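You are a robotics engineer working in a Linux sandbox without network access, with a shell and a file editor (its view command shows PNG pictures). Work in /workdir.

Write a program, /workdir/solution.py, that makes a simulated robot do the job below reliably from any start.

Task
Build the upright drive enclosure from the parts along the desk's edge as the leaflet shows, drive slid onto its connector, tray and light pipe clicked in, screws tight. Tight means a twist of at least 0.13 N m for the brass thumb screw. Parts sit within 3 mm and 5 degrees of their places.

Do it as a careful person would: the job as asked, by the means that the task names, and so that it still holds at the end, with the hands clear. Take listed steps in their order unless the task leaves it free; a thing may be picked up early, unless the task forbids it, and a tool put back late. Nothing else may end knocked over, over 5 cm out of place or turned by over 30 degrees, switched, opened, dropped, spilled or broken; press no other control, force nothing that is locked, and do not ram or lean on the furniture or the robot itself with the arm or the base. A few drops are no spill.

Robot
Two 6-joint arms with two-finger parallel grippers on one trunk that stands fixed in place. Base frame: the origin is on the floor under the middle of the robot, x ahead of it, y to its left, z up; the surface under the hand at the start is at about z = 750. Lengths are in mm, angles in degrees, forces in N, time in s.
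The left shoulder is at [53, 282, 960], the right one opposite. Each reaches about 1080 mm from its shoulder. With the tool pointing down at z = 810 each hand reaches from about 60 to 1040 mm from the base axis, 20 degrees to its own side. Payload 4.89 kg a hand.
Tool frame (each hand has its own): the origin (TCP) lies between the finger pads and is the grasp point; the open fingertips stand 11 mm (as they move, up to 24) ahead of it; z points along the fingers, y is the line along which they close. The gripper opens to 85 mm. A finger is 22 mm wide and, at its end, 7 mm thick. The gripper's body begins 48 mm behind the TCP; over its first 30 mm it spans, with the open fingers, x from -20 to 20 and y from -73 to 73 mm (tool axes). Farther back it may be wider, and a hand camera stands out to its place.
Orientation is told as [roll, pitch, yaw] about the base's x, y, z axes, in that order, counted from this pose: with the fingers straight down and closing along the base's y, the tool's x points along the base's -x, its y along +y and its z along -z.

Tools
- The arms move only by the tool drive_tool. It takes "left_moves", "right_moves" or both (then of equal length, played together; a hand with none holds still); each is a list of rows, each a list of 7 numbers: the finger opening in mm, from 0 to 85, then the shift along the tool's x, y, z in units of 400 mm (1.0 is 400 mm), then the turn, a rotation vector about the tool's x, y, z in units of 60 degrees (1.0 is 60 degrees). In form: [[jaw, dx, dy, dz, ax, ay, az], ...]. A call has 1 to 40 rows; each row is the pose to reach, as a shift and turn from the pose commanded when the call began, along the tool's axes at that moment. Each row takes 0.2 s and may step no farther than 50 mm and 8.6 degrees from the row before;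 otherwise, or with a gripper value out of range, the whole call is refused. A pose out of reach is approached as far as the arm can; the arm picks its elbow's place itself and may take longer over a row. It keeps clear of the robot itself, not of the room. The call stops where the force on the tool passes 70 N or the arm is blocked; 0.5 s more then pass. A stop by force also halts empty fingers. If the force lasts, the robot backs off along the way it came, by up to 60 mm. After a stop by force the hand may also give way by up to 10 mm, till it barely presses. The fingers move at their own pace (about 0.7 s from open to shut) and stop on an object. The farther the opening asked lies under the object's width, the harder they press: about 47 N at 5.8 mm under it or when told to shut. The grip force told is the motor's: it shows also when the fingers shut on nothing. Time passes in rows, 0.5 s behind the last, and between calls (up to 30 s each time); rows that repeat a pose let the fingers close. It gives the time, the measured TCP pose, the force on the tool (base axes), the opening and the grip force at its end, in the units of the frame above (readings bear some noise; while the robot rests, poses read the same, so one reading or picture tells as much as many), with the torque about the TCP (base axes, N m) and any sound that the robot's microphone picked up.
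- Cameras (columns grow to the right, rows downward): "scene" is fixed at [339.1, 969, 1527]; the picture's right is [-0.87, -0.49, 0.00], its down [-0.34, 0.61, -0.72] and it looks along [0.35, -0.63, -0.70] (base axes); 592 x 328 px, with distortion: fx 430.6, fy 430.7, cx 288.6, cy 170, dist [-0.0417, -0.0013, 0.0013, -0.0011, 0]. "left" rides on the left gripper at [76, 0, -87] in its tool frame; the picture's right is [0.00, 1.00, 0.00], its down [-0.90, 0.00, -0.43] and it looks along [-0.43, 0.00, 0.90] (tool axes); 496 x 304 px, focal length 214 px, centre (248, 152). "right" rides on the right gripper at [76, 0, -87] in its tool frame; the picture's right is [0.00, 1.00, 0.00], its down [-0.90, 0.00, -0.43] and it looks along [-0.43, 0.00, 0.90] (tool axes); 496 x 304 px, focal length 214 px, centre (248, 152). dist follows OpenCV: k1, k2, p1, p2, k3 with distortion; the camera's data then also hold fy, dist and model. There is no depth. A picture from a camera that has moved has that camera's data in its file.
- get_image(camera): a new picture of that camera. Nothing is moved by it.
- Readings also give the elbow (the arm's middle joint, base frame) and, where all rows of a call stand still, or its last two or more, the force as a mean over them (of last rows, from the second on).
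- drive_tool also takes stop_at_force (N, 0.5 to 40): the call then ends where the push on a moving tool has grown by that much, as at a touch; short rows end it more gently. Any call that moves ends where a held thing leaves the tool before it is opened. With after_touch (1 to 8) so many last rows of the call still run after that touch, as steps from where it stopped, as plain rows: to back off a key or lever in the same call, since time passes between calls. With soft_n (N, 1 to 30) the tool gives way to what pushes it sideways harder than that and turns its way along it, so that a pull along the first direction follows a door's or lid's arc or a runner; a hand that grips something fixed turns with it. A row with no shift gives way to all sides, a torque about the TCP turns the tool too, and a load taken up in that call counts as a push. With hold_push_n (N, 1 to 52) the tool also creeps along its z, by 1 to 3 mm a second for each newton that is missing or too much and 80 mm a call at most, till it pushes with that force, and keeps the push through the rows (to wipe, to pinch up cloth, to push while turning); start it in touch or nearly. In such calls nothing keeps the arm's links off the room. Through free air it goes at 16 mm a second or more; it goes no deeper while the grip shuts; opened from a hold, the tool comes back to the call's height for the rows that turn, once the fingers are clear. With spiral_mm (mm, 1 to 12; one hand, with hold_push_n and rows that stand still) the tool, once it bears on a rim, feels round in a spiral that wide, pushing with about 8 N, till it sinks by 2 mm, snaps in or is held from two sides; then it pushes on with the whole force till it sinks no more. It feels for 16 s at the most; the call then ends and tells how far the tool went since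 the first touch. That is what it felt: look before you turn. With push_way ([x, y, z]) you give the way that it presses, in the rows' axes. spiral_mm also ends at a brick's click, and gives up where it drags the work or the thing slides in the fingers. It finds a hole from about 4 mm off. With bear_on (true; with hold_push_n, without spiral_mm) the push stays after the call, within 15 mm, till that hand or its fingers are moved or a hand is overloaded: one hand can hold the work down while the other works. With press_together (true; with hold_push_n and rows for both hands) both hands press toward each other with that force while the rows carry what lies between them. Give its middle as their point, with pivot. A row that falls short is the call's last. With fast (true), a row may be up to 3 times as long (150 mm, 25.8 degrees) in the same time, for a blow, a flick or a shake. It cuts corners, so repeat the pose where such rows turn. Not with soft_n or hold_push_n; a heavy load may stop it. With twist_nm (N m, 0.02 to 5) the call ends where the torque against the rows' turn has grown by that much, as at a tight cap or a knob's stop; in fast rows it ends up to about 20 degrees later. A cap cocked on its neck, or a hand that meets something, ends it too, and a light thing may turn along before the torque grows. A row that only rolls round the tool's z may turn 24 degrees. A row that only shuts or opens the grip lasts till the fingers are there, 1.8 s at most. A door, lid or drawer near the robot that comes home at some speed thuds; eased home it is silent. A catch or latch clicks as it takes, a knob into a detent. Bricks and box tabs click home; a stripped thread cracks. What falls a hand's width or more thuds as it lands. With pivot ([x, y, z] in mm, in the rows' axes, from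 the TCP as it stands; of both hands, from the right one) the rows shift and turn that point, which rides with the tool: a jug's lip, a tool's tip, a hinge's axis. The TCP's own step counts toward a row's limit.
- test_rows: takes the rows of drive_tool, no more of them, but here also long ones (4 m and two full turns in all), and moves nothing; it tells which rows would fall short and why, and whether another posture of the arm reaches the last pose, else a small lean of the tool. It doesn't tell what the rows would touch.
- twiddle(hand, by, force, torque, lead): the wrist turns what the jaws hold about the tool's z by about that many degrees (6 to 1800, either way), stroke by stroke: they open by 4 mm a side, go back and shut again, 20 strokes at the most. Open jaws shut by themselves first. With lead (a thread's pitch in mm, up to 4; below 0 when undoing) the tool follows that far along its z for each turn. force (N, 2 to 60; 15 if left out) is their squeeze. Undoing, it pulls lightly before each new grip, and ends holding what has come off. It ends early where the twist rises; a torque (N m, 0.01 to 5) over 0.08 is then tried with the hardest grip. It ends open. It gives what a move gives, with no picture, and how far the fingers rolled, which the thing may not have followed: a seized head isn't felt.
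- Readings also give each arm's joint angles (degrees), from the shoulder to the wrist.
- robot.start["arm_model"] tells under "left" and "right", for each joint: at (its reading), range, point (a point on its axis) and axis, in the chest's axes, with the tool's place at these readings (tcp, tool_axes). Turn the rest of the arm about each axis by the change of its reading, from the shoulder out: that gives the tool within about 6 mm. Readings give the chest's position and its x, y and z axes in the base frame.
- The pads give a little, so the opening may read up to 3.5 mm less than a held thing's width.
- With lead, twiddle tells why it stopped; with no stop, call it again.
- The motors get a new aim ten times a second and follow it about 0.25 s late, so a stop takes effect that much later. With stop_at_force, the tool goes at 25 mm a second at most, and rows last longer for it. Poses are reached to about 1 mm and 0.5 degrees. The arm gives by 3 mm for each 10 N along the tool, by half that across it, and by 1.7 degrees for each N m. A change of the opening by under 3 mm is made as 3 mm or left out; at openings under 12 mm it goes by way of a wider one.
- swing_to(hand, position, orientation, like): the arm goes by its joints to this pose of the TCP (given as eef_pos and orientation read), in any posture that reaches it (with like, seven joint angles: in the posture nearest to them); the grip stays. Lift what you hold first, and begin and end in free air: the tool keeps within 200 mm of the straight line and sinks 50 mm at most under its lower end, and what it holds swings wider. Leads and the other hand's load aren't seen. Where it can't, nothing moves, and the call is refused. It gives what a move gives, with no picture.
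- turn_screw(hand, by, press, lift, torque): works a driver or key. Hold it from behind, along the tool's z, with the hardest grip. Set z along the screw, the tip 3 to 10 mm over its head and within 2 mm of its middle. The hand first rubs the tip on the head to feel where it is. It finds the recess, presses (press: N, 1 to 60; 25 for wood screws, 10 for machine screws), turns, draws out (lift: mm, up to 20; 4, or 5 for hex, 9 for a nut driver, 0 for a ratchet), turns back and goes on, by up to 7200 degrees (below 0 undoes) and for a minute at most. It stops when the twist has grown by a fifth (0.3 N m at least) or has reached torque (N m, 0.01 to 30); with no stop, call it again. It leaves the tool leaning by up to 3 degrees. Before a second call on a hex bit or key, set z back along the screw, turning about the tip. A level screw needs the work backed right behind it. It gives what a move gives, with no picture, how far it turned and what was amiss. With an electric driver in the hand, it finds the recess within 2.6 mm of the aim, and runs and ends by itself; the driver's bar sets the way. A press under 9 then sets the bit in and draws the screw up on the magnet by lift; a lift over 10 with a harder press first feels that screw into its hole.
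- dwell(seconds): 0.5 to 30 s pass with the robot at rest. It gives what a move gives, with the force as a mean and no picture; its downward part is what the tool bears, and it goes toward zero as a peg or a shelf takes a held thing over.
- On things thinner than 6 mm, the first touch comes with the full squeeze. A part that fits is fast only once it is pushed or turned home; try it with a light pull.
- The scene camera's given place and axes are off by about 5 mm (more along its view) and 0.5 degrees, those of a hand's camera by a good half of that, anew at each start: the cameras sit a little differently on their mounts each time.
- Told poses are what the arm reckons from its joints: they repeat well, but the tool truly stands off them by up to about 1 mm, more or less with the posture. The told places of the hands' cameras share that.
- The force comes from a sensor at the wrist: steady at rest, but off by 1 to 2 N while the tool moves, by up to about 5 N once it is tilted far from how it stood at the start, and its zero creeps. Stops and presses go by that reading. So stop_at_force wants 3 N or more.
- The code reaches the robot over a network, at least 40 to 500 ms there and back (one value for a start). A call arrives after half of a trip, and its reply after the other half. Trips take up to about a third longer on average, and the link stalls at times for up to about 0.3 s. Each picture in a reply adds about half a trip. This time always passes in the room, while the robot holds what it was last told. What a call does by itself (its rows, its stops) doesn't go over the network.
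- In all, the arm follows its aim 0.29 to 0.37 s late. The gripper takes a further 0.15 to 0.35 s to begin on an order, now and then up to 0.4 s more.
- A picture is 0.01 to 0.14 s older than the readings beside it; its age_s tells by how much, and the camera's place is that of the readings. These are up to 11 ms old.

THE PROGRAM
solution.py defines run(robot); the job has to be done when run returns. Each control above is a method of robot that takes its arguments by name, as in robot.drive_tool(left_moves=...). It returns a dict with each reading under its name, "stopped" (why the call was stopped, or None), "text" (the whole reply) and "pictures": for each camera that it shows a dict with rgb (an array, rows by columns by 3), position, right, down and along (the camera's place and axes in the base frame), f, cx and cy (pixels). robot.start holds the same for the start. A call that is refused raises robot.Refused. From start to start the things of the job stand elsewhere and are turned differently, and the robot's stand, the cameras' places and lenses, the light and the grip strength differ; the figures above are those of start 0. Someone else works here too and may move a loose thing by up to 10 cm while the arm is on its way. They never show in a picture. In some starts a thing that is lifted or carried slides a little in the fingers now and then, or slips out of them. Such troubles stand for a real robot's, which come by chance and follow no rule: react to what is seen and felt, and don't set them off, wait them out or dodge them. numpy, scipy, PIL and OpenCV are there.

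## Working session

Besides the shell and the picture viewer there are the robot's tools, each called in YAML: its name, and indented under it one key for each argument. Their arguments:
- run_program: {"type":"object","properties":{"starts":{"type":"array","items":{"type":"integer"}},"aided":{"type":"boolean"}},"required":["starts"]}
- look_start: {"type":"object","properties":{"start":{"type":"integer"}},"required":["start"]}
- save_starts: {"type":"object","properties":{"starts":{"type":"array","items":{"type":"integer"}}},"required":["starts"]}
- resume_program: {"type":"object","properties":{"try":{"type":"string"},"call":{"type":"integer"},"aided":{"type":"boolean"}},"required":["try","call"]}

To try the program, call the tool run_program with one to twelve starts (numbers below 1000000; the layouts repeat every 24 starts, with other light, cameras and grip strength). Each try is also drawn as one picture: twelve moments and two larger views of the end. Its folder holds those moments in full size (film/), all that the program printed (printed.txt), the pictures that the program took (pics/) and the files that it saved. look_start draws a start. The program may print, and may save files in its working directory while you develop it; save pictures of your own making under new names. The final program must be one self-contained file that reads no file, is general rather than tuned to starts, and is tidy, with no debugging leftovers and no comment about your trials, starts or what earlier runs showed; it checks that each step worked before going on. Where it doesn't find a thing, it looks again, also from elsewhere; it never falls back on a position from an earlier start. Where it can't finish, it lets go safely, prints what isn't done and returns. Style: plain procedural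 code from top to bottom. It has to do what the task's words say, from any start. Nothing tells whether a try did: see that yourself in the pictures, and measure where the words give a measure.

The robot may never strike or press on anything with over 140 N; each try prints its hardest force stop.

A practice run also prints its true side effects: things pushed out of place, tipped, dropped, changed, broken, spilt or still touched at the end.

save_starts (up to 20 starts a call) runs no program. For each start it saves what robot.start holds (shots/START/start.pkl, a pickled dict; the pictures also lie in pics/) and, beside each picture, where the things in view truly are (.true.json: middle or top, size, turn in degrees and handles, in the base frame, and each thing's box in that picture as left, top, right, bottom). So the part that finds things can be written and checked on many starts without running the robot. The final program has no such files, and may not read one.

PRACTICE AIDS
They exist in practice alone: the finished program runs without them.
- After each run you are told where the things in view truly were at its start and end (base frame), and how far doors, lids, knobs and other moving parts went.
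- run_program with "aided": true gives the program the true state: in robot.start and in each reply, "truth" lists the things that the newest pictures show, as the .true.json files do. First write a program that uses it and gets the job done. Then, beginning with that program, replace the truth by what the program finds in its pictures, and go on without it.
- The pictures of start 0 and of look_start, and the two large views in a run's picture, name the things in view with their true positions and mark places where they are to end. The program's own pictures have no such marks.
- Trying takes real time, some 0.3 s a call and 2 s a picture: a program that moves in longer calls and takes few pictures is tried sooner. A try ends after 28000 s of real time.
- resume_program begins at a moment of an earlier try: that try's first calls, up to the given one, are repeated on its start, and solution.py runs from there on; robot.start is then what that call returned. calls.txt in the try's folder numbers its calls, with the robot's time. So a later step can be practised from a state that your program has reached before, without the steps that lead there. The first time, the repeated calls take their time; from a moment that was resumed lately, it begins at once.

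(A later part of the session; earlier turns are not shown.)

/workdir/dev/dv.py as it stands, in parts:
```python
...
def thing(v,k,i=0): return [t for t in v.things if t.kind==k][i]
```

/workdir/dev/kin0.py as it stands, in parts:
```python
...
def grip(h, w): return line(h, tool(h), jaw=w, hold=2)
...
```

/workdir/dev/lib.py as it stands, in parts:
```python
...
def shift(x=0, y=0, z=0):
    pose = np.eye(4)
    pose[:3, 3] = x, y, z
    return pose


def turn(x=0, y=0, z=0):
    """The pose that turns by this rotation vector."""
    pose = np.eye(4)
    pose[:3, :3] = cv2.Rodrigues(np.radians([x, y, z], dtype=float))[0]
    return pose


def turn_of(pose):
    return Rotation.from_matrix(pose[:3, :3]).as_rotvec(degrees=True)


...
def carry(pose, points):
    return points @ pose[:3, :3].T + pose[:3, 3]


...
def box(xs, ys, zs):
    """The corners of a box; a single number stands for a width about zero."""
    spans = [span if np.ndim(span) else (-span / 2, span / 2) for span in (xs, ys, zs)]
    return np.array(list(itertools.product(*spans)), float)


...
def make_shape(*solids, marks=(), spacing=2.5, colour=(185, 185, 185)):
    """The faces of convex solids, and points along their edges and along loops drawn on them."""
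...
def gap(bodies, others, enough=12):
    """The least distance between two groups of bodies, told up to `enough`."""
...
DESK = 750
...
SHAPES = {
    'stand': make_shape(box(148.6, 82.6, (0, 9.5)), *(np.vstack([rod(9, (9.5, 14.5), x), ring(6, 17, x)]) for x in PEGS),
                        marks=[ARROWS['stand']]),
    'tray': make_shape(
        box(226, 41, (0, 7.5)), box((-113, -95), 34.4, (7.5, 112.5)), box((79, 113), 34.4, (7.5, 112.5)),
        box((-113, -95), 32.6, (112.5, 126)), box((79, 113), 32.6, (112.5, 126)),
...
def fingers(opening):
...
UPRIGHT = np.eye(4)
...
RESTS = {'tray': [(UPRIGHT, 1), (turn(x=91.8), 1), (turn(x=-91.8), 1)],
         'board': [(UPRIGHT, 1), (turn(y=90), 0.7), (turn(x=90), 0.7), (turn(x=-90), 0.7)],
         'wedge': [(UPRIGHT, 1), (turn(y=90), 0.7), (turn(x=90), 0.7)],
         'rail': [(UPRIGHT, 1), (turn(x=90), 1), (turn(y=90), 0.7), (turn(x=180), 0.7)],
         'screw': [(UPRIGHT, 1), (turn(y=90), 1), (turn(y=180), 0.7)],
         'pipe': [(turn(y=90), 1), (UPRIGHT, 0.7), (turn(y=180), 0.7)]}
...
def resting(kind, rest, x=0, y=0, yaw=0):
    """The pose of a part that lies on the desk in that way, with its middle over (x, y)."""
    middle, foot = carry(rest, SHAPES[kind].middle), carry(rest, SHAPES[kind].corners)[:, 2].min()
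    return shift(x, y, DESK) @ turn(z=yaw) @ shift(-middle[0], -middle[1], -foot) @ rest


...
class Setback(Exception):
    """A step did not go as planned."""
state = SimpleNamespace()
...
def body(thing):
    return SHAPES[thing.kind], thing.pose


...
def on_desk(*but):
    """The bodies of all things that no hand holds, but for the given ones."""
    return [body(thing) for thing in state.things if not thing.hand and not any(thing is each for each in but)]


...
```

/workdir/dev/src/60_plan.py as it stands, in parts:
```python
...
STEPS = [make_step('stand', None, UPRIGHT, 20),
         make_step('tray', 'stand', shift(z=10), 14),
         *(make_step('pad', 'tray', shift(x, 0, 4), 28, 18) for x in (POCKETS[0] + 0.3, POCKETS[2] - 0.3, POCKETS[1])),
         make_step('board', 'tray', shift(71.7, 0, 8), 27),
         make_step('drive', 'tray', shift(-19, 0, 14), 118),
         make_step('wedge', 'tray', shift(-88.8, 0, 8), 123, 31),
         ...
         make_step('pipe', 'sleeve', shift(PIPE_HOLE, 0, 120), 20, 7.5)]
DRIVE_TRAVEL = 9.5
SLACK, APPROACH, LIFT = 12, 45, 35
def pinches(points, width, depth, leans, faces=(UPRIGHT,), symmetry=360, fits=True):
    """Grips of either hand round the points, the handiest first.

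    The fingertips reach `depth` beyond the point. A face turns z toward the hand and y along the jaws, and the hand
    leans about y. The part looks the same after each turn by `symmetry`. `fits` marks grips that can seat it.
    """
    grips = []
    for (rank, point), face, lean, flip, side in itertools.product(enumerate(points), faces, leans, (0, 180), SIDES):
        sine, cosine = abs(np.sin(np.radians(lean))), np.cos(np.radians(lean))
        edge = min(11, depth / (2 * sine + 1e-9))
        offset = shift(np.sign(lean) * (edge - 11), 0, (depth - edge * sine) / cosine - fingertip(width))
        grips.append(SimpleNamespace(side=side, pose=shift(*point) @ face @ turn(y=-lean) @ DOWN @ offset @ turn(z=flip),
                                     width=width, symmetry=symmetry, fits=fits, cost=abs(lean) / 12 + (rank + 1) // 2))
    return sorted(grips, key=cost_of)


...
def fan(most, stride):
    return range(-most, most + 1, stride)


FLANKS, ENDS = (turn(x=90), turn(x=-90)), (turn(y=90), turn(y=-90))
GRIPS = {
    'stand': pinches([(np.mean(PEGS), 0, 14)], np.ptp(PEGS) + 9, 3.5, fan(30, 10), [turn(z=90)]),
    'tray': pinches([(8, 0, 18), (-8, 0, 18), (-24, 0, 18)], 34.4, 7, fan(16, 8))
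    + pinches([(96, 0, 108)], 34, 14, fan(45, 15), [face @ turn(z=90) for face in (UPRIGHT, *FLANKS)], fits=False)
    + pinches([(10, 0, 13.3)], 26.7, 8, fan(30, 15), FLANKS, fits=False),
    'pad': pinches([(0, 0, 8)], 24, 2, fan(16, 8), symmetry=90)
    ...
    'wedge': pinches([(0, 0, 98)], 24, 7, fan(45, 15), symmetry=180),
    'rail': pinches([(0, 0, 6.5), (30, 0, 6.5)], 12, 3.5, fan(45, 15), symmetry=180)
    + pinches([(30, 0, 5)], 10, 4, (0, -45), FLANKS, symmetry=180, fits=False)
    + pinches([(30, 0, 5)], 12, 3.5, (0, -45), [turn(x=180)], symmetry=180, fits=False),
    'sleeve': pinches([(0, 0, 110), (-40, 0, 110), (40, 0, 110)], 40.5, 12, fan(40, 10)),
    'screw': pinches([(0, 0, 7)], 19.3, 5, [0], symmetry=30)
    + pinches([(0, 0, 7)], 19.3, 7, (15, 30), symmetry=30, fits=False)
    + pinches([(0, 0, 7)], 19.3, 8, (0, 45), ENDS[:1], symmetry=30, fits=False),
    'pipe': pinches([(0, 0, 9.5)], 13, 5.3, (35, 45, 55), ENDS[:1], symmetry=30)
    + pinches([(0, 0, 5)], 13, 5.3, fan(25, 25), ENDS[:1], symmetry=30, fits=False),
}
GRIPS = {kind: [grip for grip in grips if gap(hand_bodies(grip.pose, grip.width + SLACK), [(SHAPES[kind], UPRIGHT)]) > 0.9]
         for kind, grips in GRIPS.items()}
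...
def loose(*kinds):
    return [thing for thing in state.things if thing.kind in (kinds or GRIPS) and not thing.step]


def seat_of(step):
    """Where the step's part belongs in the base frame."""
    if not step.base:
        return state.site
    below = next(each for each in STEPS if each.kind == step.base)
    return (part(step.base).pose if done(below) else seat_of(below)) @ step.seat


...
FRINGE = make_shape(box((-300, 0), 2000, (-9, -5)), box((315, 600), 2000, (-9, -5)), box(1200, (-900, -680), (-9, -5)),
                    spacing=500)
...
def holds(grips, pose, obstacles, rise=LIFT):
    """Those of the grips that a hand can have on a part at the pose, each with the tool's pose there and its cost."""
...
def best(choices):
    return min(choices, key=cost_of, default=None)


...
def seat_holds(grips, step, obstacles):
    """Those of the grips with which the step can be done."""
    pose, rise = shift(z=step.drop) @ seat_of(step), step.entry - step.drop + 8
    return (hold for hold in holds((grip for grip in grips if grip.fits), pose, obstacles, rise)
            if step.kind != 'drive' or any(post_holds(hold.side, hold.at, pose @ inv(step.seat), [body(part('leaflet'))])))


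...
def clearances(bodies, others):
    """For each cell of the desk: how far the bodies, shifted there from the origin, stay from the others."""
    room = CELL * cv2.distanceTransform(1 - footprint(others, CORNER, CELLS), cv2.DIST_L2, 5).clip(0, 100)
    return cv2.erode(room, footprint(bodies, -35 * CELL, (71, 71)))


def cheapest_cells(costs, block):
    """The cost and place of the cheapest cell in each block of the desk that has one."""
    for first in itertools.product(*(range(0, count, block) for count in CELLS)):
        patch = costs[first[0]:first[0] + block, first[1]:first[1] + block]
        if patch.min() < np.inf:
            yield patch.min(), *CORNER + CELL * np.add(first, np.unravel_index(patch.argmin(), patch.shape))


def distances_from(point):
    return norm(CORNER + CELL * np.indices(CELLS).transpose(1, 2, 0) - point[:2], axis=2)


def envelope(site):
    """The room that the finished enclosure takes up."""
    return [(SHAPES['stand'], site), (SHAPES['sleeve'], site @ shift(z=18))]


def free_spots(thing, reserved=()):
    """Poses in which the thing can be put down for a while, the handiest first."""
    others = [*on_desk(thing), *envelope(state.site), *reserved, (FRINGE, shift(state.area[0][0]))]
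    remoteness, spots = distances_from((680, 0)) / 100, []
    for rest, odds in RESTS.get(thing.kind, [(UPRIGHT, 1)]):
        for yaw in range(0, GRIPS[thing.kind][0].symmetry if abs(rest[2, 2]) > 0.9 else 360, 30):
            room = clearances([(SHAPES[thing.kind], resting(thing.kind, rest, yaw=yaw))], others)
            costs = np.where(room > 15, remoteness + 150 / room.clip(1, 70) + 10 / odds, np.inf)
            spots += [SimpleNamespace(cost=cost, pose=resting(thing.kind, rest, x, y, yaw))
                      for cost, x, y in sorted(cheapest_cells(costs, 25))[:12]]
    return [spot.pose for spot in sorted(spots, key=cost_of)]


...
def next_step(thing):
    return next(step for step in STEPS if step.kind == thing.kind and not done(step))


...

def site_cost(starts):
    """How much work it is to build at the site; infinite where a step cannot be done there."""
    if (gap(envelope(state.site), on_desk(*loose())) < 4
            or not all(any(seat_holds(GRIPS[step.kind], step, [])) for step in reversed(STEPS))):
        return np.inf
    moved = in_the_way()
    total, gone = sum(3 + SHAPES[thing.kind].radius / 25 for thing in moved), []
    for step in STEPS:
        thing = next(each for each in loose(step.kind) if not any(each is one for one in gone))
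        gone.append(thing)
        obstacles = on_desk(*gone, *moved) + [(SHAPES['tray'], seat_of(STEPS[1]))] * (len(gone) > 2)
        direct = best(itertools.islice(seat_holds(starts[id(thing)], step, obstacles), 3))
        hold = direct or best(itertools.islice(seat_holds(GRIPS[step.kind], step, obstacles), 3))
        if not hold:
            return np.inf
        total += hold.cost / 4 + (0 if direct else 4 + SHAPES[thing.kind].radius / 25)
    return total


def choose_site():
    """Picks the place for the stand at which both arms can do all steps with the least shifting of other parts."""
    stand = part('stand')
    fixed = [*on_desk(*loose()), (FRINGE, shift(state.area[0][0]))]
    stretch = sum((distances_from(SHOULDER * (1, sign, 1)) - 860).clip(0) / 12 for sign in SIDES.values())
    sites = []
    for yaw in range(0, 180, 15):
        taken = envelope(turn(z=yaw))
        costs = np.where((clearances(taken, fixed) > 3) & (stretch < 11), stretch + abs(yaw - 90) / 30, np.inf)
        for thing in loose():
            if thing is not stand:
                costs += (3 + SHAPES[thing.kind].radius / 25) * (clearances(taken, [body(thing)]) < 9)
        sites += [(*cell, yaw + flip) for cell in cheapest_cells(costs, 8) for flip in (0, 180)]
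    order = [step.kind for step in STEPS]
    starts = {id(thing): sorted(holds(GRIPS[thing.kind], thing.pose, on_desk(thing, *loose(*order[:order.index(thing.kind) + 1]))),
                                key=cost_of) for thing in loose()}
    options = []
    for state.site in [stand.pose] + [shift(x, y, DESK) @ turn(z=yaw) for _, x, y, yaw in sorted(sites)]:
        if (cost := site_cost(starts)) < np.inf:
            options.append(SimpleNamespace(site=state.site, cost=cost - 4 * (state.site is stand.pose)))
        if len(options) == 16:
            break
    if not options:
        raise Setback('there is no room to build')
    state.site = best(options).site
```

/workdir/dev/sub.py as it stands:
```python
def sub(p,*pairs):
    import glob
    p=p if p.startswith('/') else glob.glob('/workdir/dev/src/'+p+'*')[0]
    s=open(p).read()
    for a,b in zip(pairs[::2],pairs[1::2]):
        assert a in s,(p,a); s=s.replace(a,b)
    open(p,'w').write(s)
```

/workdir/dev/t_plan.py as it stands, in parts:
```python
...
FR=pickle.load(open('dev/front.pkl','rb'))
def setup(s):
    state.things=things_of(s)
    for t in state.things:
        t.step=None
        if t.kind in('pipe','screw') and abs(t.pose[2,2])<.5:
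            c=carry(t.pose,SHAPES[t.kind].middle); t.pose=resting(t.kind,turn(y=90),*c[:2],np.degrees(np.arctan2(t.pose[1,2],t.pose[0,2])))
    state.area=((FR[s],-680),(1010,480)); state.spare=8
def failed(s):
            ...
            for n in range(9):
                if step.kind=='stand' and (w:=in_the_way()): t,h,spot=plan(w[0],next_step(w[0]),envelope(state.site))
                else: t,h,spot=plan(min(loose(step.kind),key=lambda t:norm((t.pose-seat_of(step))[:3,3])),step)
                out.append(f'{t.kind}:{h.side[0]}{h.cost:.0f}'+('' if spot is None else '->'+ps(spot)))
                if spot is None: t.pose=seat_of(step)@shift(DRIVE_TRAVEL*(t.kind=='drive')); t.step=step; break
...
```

View /workdir/v/pab.png

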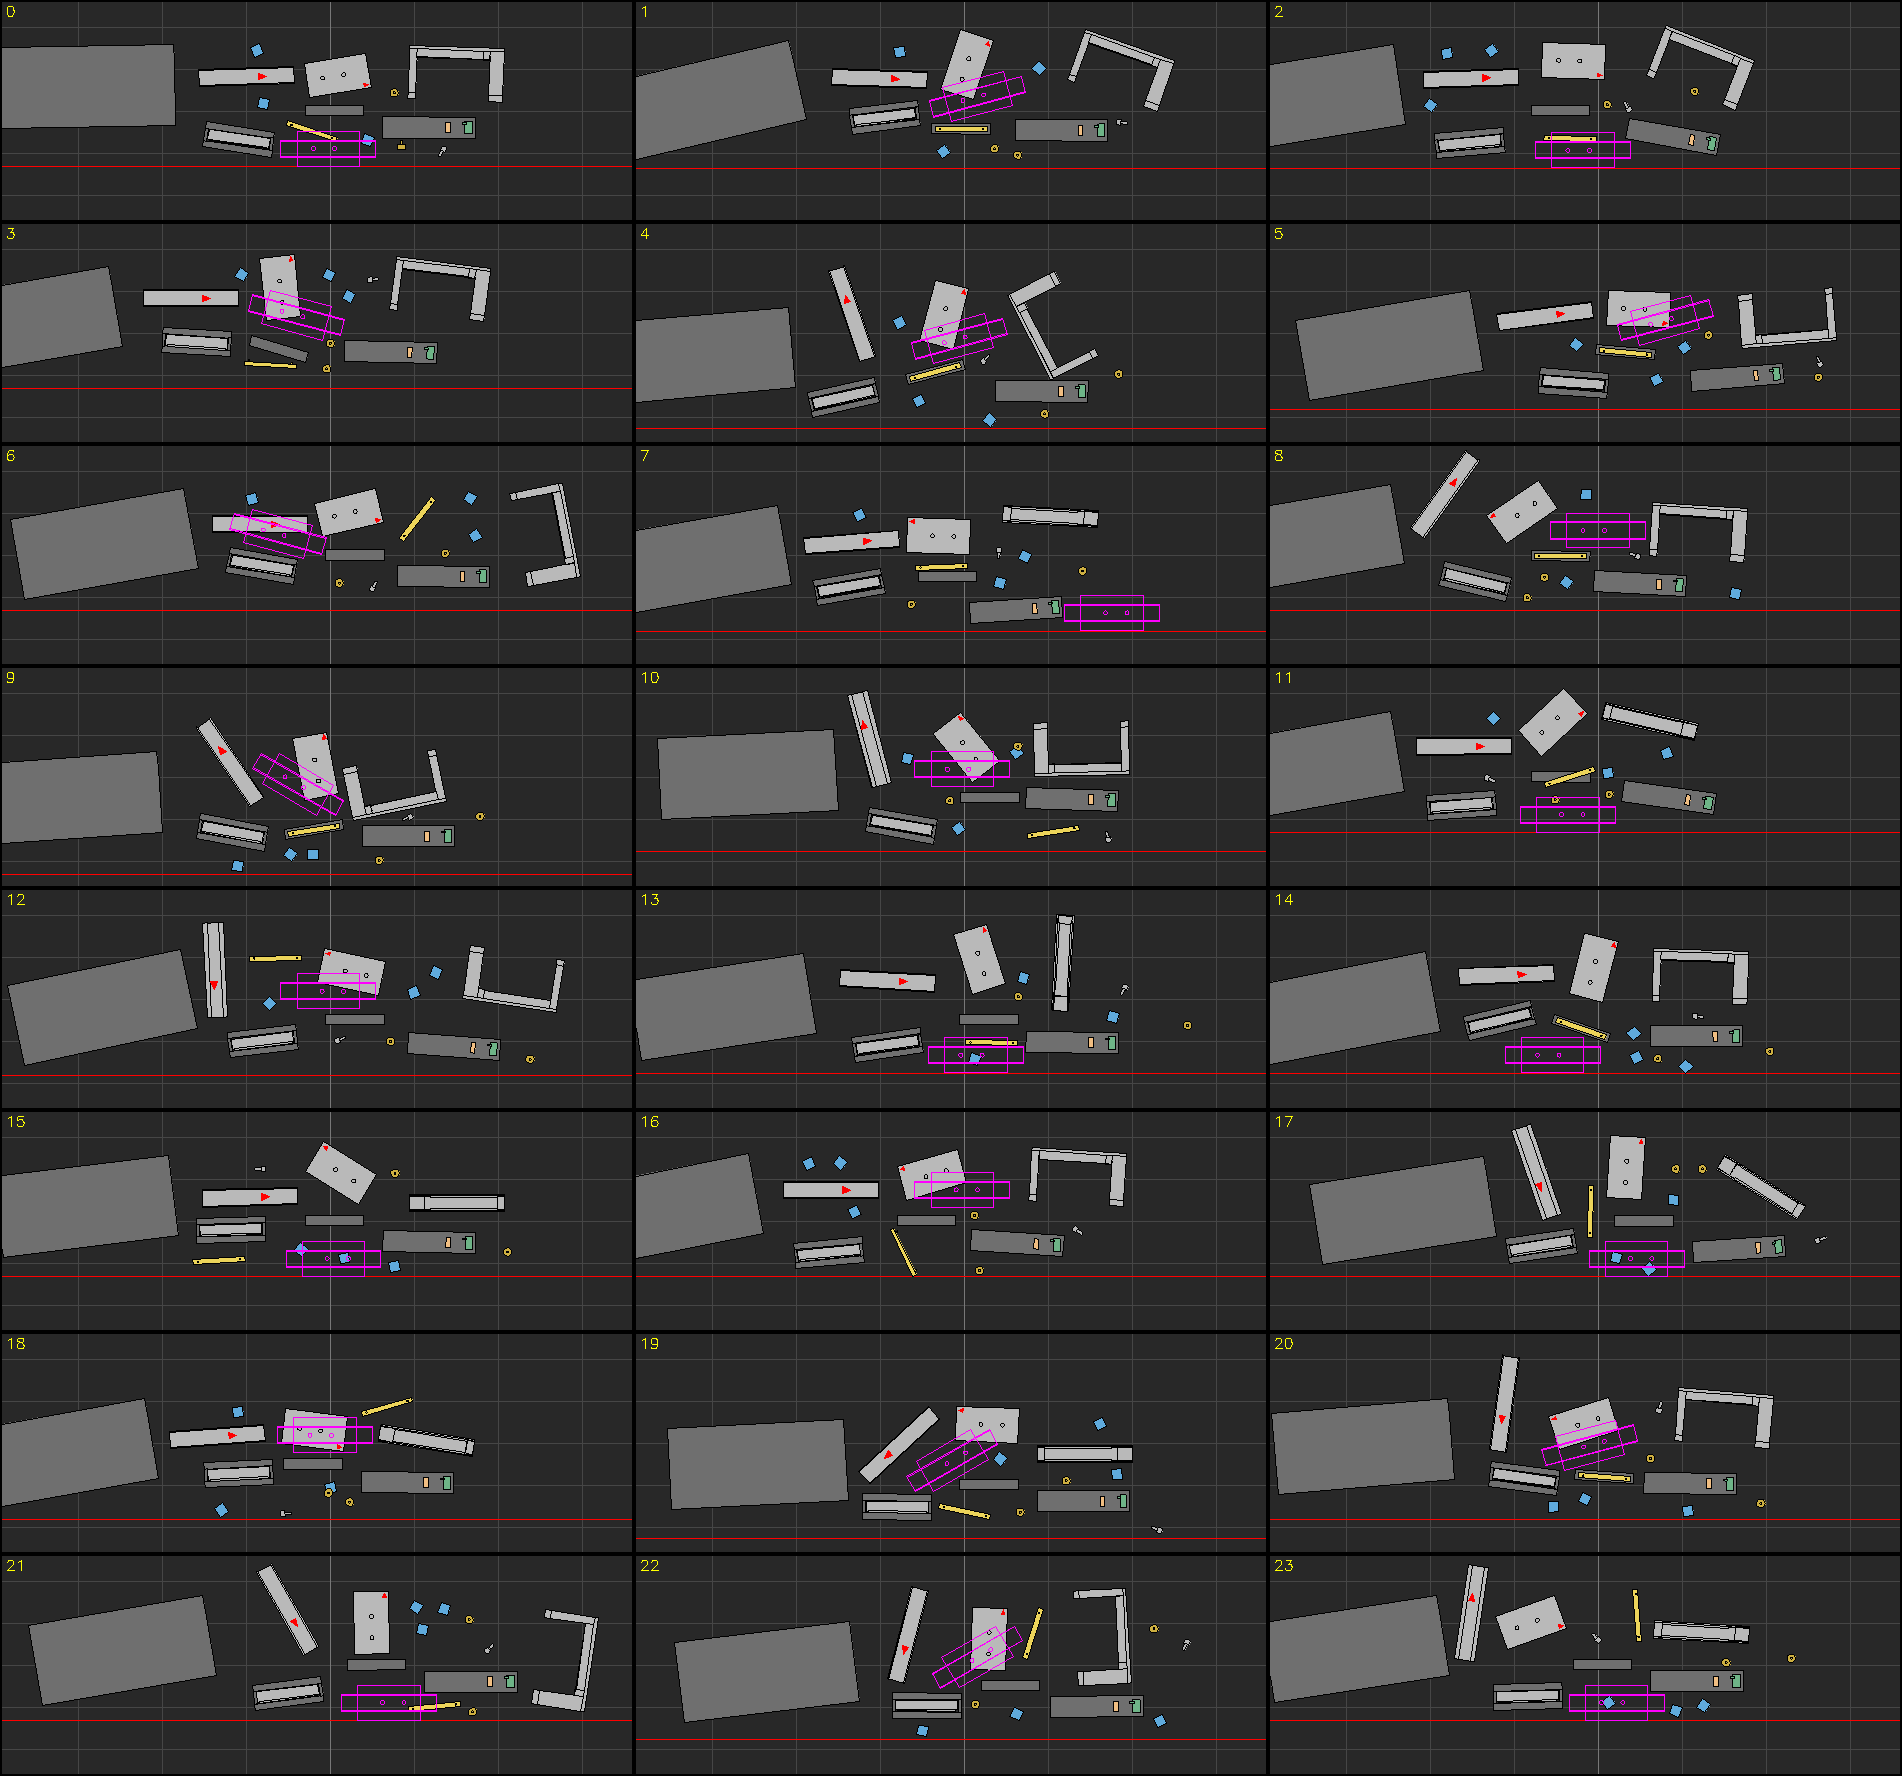

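```bash
cd /workdir && cat > /tmp/e.py <<'EOF'
from sub import sub
s=open('/workdir/dev/src/60_plan.py').read()
a=s.index('def free_spots'); b=s.index('def site_cost')
s=s[:a]+'''def free_spots(thing, obstacles):
    """Poses in which the thing can be put down for a while, the handiest first. Holders only shift a little."""
    shape, spots = SHAPES[thing.kind], []
    others, remoteness = [*obstacles, (FRINGE, shift(state.front))], distances_from((state.front + 80, 0)) / 100
    rests = [(turn(z=yaw) @ rest, odds) for rest, odds in RESTS.get(thing.kind, [(UPRIGHT, 1)])
             for yaw in range(0, GRIPS[thing.kind][0].symmetry if abs(rest[2, 2]) > 0.9 else 360, 30)]
    if 'holder' in thing.kind:
        rests = [(turn(*turn_of(thing.pose)), 1)]
        remoteness = np.where(distances_from(thing.home[:2, 3]) < 32, 0, np.inf)
    for rest, odds in rests:
        pose = resting(thing.kind, rest)
        room, height = clearances([(shape, pose)], others), carry(pose, shape.corners)[:, 2].max() - DESK
        costs = np.where(room > 9, remoteness + (150 + 3 * height) / room.clip(1, 60 + height / 2) + 10 / odds, np.inf)
        spots += [SimpleNamespace(cost=cost, pose=shift(x, y) @ pose) for cost, x, y in sorted(cheapest_cells(costs, 25))[:12]]
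    return sorted(spots, key=cost_of)


def relay(thing, starts, ends, reserved):
    """A hold that brings the thing to a spot from which it is nearer to being gripped in one of the `ends`."""
    obstacles = on_desk(thing) + envelope(state.site) * (thing.kind != 'stand')
    spots = free_spots(thing, [*obstacles, *reserved])
    for _ in range(3):
        useful, options = [], []
        for spot in spots:
            if len(options) < 8 and any(holds(ends, spot.pose, obstacles)):
                useful.append(spot.pose)
                if hold := best(holds(starts, spot.pose, obstacles)):
                    hold.spot = spot.pose
                    hold.cost += spot.cost + best(holds(ends, spot.pose, obstacles)).cost
                    options.append(hold)
        if options:
            return best(options)
        ends = [grip for grip in GRIPS[thing.kind] if any(any(holds([grip], pose, obstacles)) for pose in useful)]
    return None


def plan(thing, step=None, reserved=()):
    """The next move toward the step: a thing and a hold on it, which has a spot unless it seats the thing.

    Without a step, the thing is to leave the reserved room. Where neighbours are in the hand's way, the move takes
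    one of them away instead.
    """
    grips, shape = GRIPS[thing.kind], SHAPES[thing.kind]
    places = [body(thing)] + ([(shape, seat_of(step))] if step else [])
    neighbours = sorted((each for each in loose(*GRIPS) if each is not thing), key=lambda each: gap(
        [body(each)], places, 150) - carry(each.pose, SHAPES[each.kind].middle)[2] + 25 * ('holder' in each.kind))
    for count in range(6):
        obstacles = on_desk(thing, *neighbours[:count])
        on_top = [body(each) for each in neighbours[count:] if 'holder' not in each.kind]
        starts = list(holds(grips, thing.pose, obstacles)) if gap([(shape, shift(z=8) @ thing.pose)], on_top) > -1 else []
        hold = step and best(seat_holds(starts, step, obstacles))
        if starts and not hold:
            ends = seat_holds(grips, step, obstacles) if step else (grip for grip in grips if grip.fits)
            hold = relay(thing, starts, list(ends), reserved)
        if hold and not count:
            return thing, hold
        if hold and len(reserved) < 6:
            at = best(holds([hold], thing.pose, obstacles)).at
            return plan(neighbours[count - 1], None, [*reserved, (fingers(round(hold.width + SLACK), True), at)])
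    raise Setback(f'there is no way to handle the {thing.kind}')


def in_the_way():
    """The loose parts that lie on the building site, or that the enclosure would put out of the hands' reach."""
    taken, fixed = envelope(state.site), on_desk(*loose())
    return [thing for thing in loose() if thing.kind != 'stand' and (
        gap([body(thing)], taken[:1 if thing.kind == 'tray' else 2]) < 5
        or thing.kind != 'tray' and gap([body(thing)], taken, 110) < 110
        and not any(holds(GRIPS[thing.kind], thing.pose, taken + fixed)) and any(holds(GRIPS[thing.kind], thing.pose, fixed)))]


'''+s[b:]
open('/workdir/dev/src/60_plan.py','w').write(s)
sub('60','state.area[0][0]','state.front',
"(fingers(round(hold.width + SLACK), True), at)","(make_shape(box(24, hold.width + 46, 20)), at)",
"    return [thing for thing in state.things if thing.kind in (kinds or GRIPS) and not thing.step]",
'''    """The things of these kinds, or else all parts, that are not built in yet."""
    return [thing for thing in state.things if thing.kind in (kinds or ORDER) and not thing.step]''',
"DRIVE_TRAVEL = 9.5","ORDER = [step.kind for step in STEPS]\nDRIVE_TRAVEL = 9.5",
"    order = [step.kind for step in STEPS]\n","","order[:order.index","ORDER[:ORDER.index",
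"width=width, symmetry=symmetry, fits=fits, cost","width=width, symmetry=symmetry, fits=fits, spot=None,\n                                     cost",
"8, (0, 45), ENDS[:1]","8, (0, 35, 55), ENDS[:1]",
"""12, 3.5, fan(45, 15), symmetry=180)
""","""12, 3.5, fan(45, 15), symmetry=180)
    + pinches([(52, 0, 6.5), (0, 0, 10.5)], 12, 3.5, [0], symmetry=180, fits=False)
""",
"40.5, 12, fan(40, 10)),","40.5, 12, fan(40, 10))\n    + pinches([(-75, 0, 106), (75, 0, 106)], 40.5, 16, fan(40, 20), fits=False),",
"""symmetry=30, fits=False),
}""","""symmetry=30, fits=False),
    'rail holder': pinches([(0, 0, 6), (35, 0, 6)], 24, 4, fan(30, 15), symmetry=180),
    'parts holder': pinches([(0, 0, 12), (30, 0, 12)], 50, 9, fan(30, 15), symmetry=180),
    'drive holder': pinches([(0, 0, 12), (30, 0, 12)], 60, 9, fan(30, 15), symmetry=180),
}""",
"    total, gone = sum(3 + SHAPES[thing.kind].radius / 25 for thing in moved), []",
"    total = sum(3 + SHAPES[thing.kind].radius / 25 for thing in moved) + max(0, state.front + 100 - state.site[0, 3]) / 12\n    gone = []",
"(FRINGE, shift(state.front))]\n    stretch","(FRINGE, shift(state.front + 6))]\n    stretch")
sub('/workdir/dev/t_plan.py',"state.area=((FR[s],-680),(1010,480))","state.front=FR[s]","t.step=None\n","t.step=None; t.home=t.pose\n",
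"t,h,spot=plan(w[0],next_step(w[0]),envelope(state.site))","t,h=plan(w[0])","t,h,spot=plan(min","t,h=plan(min","                out.append(f'{t.kind}","                spot=h.spot; out.append(f'{t.kind}")
EOF
dev/py /tmp/e.py
(timeout 570 dev/py dev/t_plan.py pa `seq 0 11` > /tmp/pa.txt 2>&1 &  timeout 570 dev/py dev/t_plan.py pb `seq 12 23` > /tmp/pb.txt 2>&1; wait); cat /tmp/pa.txt /tmp/pb.txt
```

```text
0 9+15s site(860,-40,-90) screw:r25->(856,-272,0) stand:r7 tray:r43->(824,-504,180) tray:r10 pad:r14 pad:r10 sleeve:l35->(832,220,-90) pad:l12 board:r8 drive:r9 wedge:r10 rail:r10 sleeve:l10 screw:r34->(732,0,0) screw:l9 screw:r8 pipe:r34->(732,-6,-90 lying) pipe:r13
1 10+7s site(836,-32,-75) stand:r8 tray:r41->(828,-496,60) tray:r7 pad:r10 pad:r11 sleeve:l37->(808,324,0) pad:l10 board:r7 drive:l7 wedge:r10 rail:r15 sleeve:l8 screw:l8 screw:r8 pipe:r15
2 9+11s site(724,52,-90) rail:r25->(788,-404,150) stand:l7 tray:r48->(820,-504,180) tray:r7 sleeve:l37->(904,-4,-90) pad:l10 pad:l9 pad:l7 board:r7 drive:l5 wedge:r8 rail:r8 sleeve:r10 screw:l9 screw:r8 pipe:r34->(859,-106,-120 lying) pipe:r14
3 10+14s site(844,80,-105) stand:l7 tray:r38->(828,-380,60) tray:r8 sleeve:l34->(884,396,-90) pad:l13 pad:r14 pad:l11 board:r8 drive:l6 wedge:l10 rail:r49->(796,-381,-90 lying) rail:r12 sleeve:l8 screw:l33->(888,272,0) screw:l8 screw:r8 pipe:r39->(712,14,90 lying) pipe:l13
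4 11+6s site(788,12,-75) stand:l6 tray:r41->(736,-444,-150) tray:r7 pad:l10 pad:l9 pad:l7 board:r7 drive:l6 wedge:l8 rail:l16 sleeve:l6 screw:l8 screw:r8 pipe:r15
5 11+10s site(832,-160,-75) stand:r6 tray:r69->(800,-480,180) tray:r7 pad:r9 pad:r9 pad:r11 board:r7 drive:r6 wedge:r7 rail:l13 sleeve:l10 screw:r29->(680,-84,0) screw:r8 screw:r8 pipe:r14
6 6+19s site(852,124,-105) sleeve:l47->(708,292,90) pad:l25->(720,36,30) stand:r40->(880,44,-30) stand:l9 tray:r51->(908,-512,90) tray:r17 pad:l9 pad:r31->(720,36,30) pad:l9 pad:r28->(720,36,30) pad:l7 board:r9 drive:l7 wedge:l13 rail:r12 sleeve:l6 screw:l8 screw:r28->(728,0,0) screw:l8 pipe:r14
7 25+0s site(852,28,90) stand:l7 tray:r9 pad:r11 sleeve:l37->(820,-236,-60) pad:l10 pad:l8 board:l10 drive:l8 wedge:r9 !!! there is no way to handle the rail holder
8 10+7s site(860,0,-90) stand:l8 tray:r37->(828,-360,60) tray:r7 pad:l34->(888,192,0) pad:l10 pad:l11 pad:r9 board:r8 drive:l8 wedge:l9 rail:l14 sleeve:l9 screw:l8 screw:r9 pipe:r15
9 11+10s site(784,76,-120) stand:l6 tray:r29->(787,-391,-120 lying) tray:r39->(800,-204,90) tray:r7 pad:l10 pad:l9 pad:l7 board:r7 drive:l6 wedge:l8 rail:l10 sleeve:l6 screw:l8 screw:r8 parts holder:r28->(632,-200,-90) pipe:r13
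10 11+24s site(820,0,-90) stand:r7 tray:r30->(780,-535,180 lying) tray:r41->(780,-432,180) tray:r8 sleeve:r37->(856,-312,90) pad:l15 sleeve:r31->(856,-388,90) screw:r26->(684,-60,0) pad:r34->(856,-188,0) pad:r9 pad:r8 board:r7 drive:l7 wedge:r10 rail:l9 sleeve:r8 screw:l10 screw:r8 pipe:r15
11 11+15s site(724,100,90) screw:r25->(844,-300,0) stand:l7 tray:r8 pad:r10 sleeve:l33->(832,396,120) pad:l10 pad:r7 board:r8 drive:l5 wedge:r7 rail:l11 sleeve:l5 screw:r32->(868,-104,0) screw:r8 screw:r35->(896,100,0) screw:l9 pipe:l14
12 9+19s site(816,0,105) stand:r6 tray:r28->(887,-428,-90 lying) tray:r41->(800,-432,60) tray:r7 pad:r9 drive:r28->(820,-436,90) pad:l34->(676,-80,60) pad:r9 pad:r7 board:r8 drive:r7 wedge:r8 rail:l9 sleeve:l45->(796,-344,90) sleeve:r8 screw:r8 screw:r28->(680,-92,0) screw:l8 pipe:r13
13 8+13s site(692,-28,-90) pad:r25->(872,-320,0) rail:r25->(748,-456,0) stand:r7 tray:r8 pad:r9 pad:r9 pad:r7 board:r7 drive:l5 wedge:r7 rail:r7 sleeve:l6 screw:r8 screw:r7 pipe:r34->(840,-6,-90 lying) pipe:r14
14 11+11s site(792,-32,-90) stand:r7 tray:r29->(871,-512,-90 lying) tray:r39->(784,-472,60) tray:r6 pad:r10 pad:r9 pad:r7 board:r7 drive:l6 wedge:r8 rail:r13 sleeve:l7 screw:l8 screw:r8 parts holder:r28->(684,-244,-90) pipe:r34->(681,106,60 lying) pipe:l13
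15 9+14s site(724,-8,90) pad:r25->(832,-132,0) pad:r26->(792,-492,0) stand:l8 tray:r6 pad:r13 pad:r9 pad:r6 board:r7 drive:l7 wedge:r6 rail:l8 sleeve:l6 screw:r8 screw:r8 pipe:l36->(875,106,120 lying) pipe:l14
16 10+21s site(840,-60,90) screw:r23->(732,44,0) stand:l8 tray:r38->(828,-400,60) tray:r7 pad:l36->(896,124,0) pad:r35->(868,-252,30) pad:r9 sleeve:l32->(836,328,-90) pad:l13 pad:l11 board:r9 drive:l9 wedge:r7 rail:l47->(903,128,180 lying) rail:r12 sleeve:l10 screw:r8 screw:l9 pipe:r34->(729,50,60 lying) pipe:l13
17 10+11s site(724,-92,90) pad:r23->(832,-268,0) pad:r25->(816,-336,0) stand:r8 tray:r6 pad:r9 pad:r9 pad:r6 board:r7 drive:l7 wedge:r6 rail:r10 sleeve:l7 screw:r9 screw:r8 pipe:r14
18 9+13s site(820,12,-90) stand:l6 tray:r7 screw:r23->(808,-176,0) pad:l9 sleeve:r36->(820,-472,90) pad:l10 pad:l7 board:r7 drive:l6 wedge:l9 rail:r10 sleeve:r8 screw:l8 screw:r8 pipe:l13
19 11+4s site(846,-55,88) stand:r6 tray:r7 pad:r9 pad:r9 pad:r7 board:r9 drive:r7 wedge:r7 rail:r8 sleeve:l9 screw:r8 screw:l9 pipe:r13
20 12+11s site(796,20,105) stand:l6 tray:r39->(780,-444,60) tray:r7 pad:l9 pad:r9 pad:r7 board:r8 drive:l6 wedge:r7 rail:r10 sleeve:l7 screw:r8 screw:r29->(668,48,0) screw:l7 pipe:r36->(809,-178,-60 lying) pipe:r14
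21 8+7s site(720,-108,90) rail:l26->(868,200,30) stand:r6 tray:r43->(824,-508,180) tray:r7 pad:r9 pad:r9 pad:r7 board:r7 drive:r6 wedge:r6 rail:l8 sleeve:l8 screw:r7 screw:r8 pipe:r14
22 10+6s site(820,-32,120) stand:r6 tray:r39->(804,-344,90) tray:r7 pad:r9 pad:r9 pad:r8 board:r7 drive:r8 wedge:r9 rail:r12 sleeve:l7 screw:r9 screw:r8 pipe:r33->(681,-54,-60 lying) pipe:r13
23 10+10s site(820,148,-75) stand:l8 tray:r47->(932,100,-90) tray:l10 pad:l9 pad:l9 pad:l10 board:r12 drive:l5 wedge:l12 rail:l12 sleeve:l53->(804,308,0) sleeve:l7 screw:r28->(732,0,0) screw:l8 screw:r29->(732,0,0) screw:l9 pipe:l14
```

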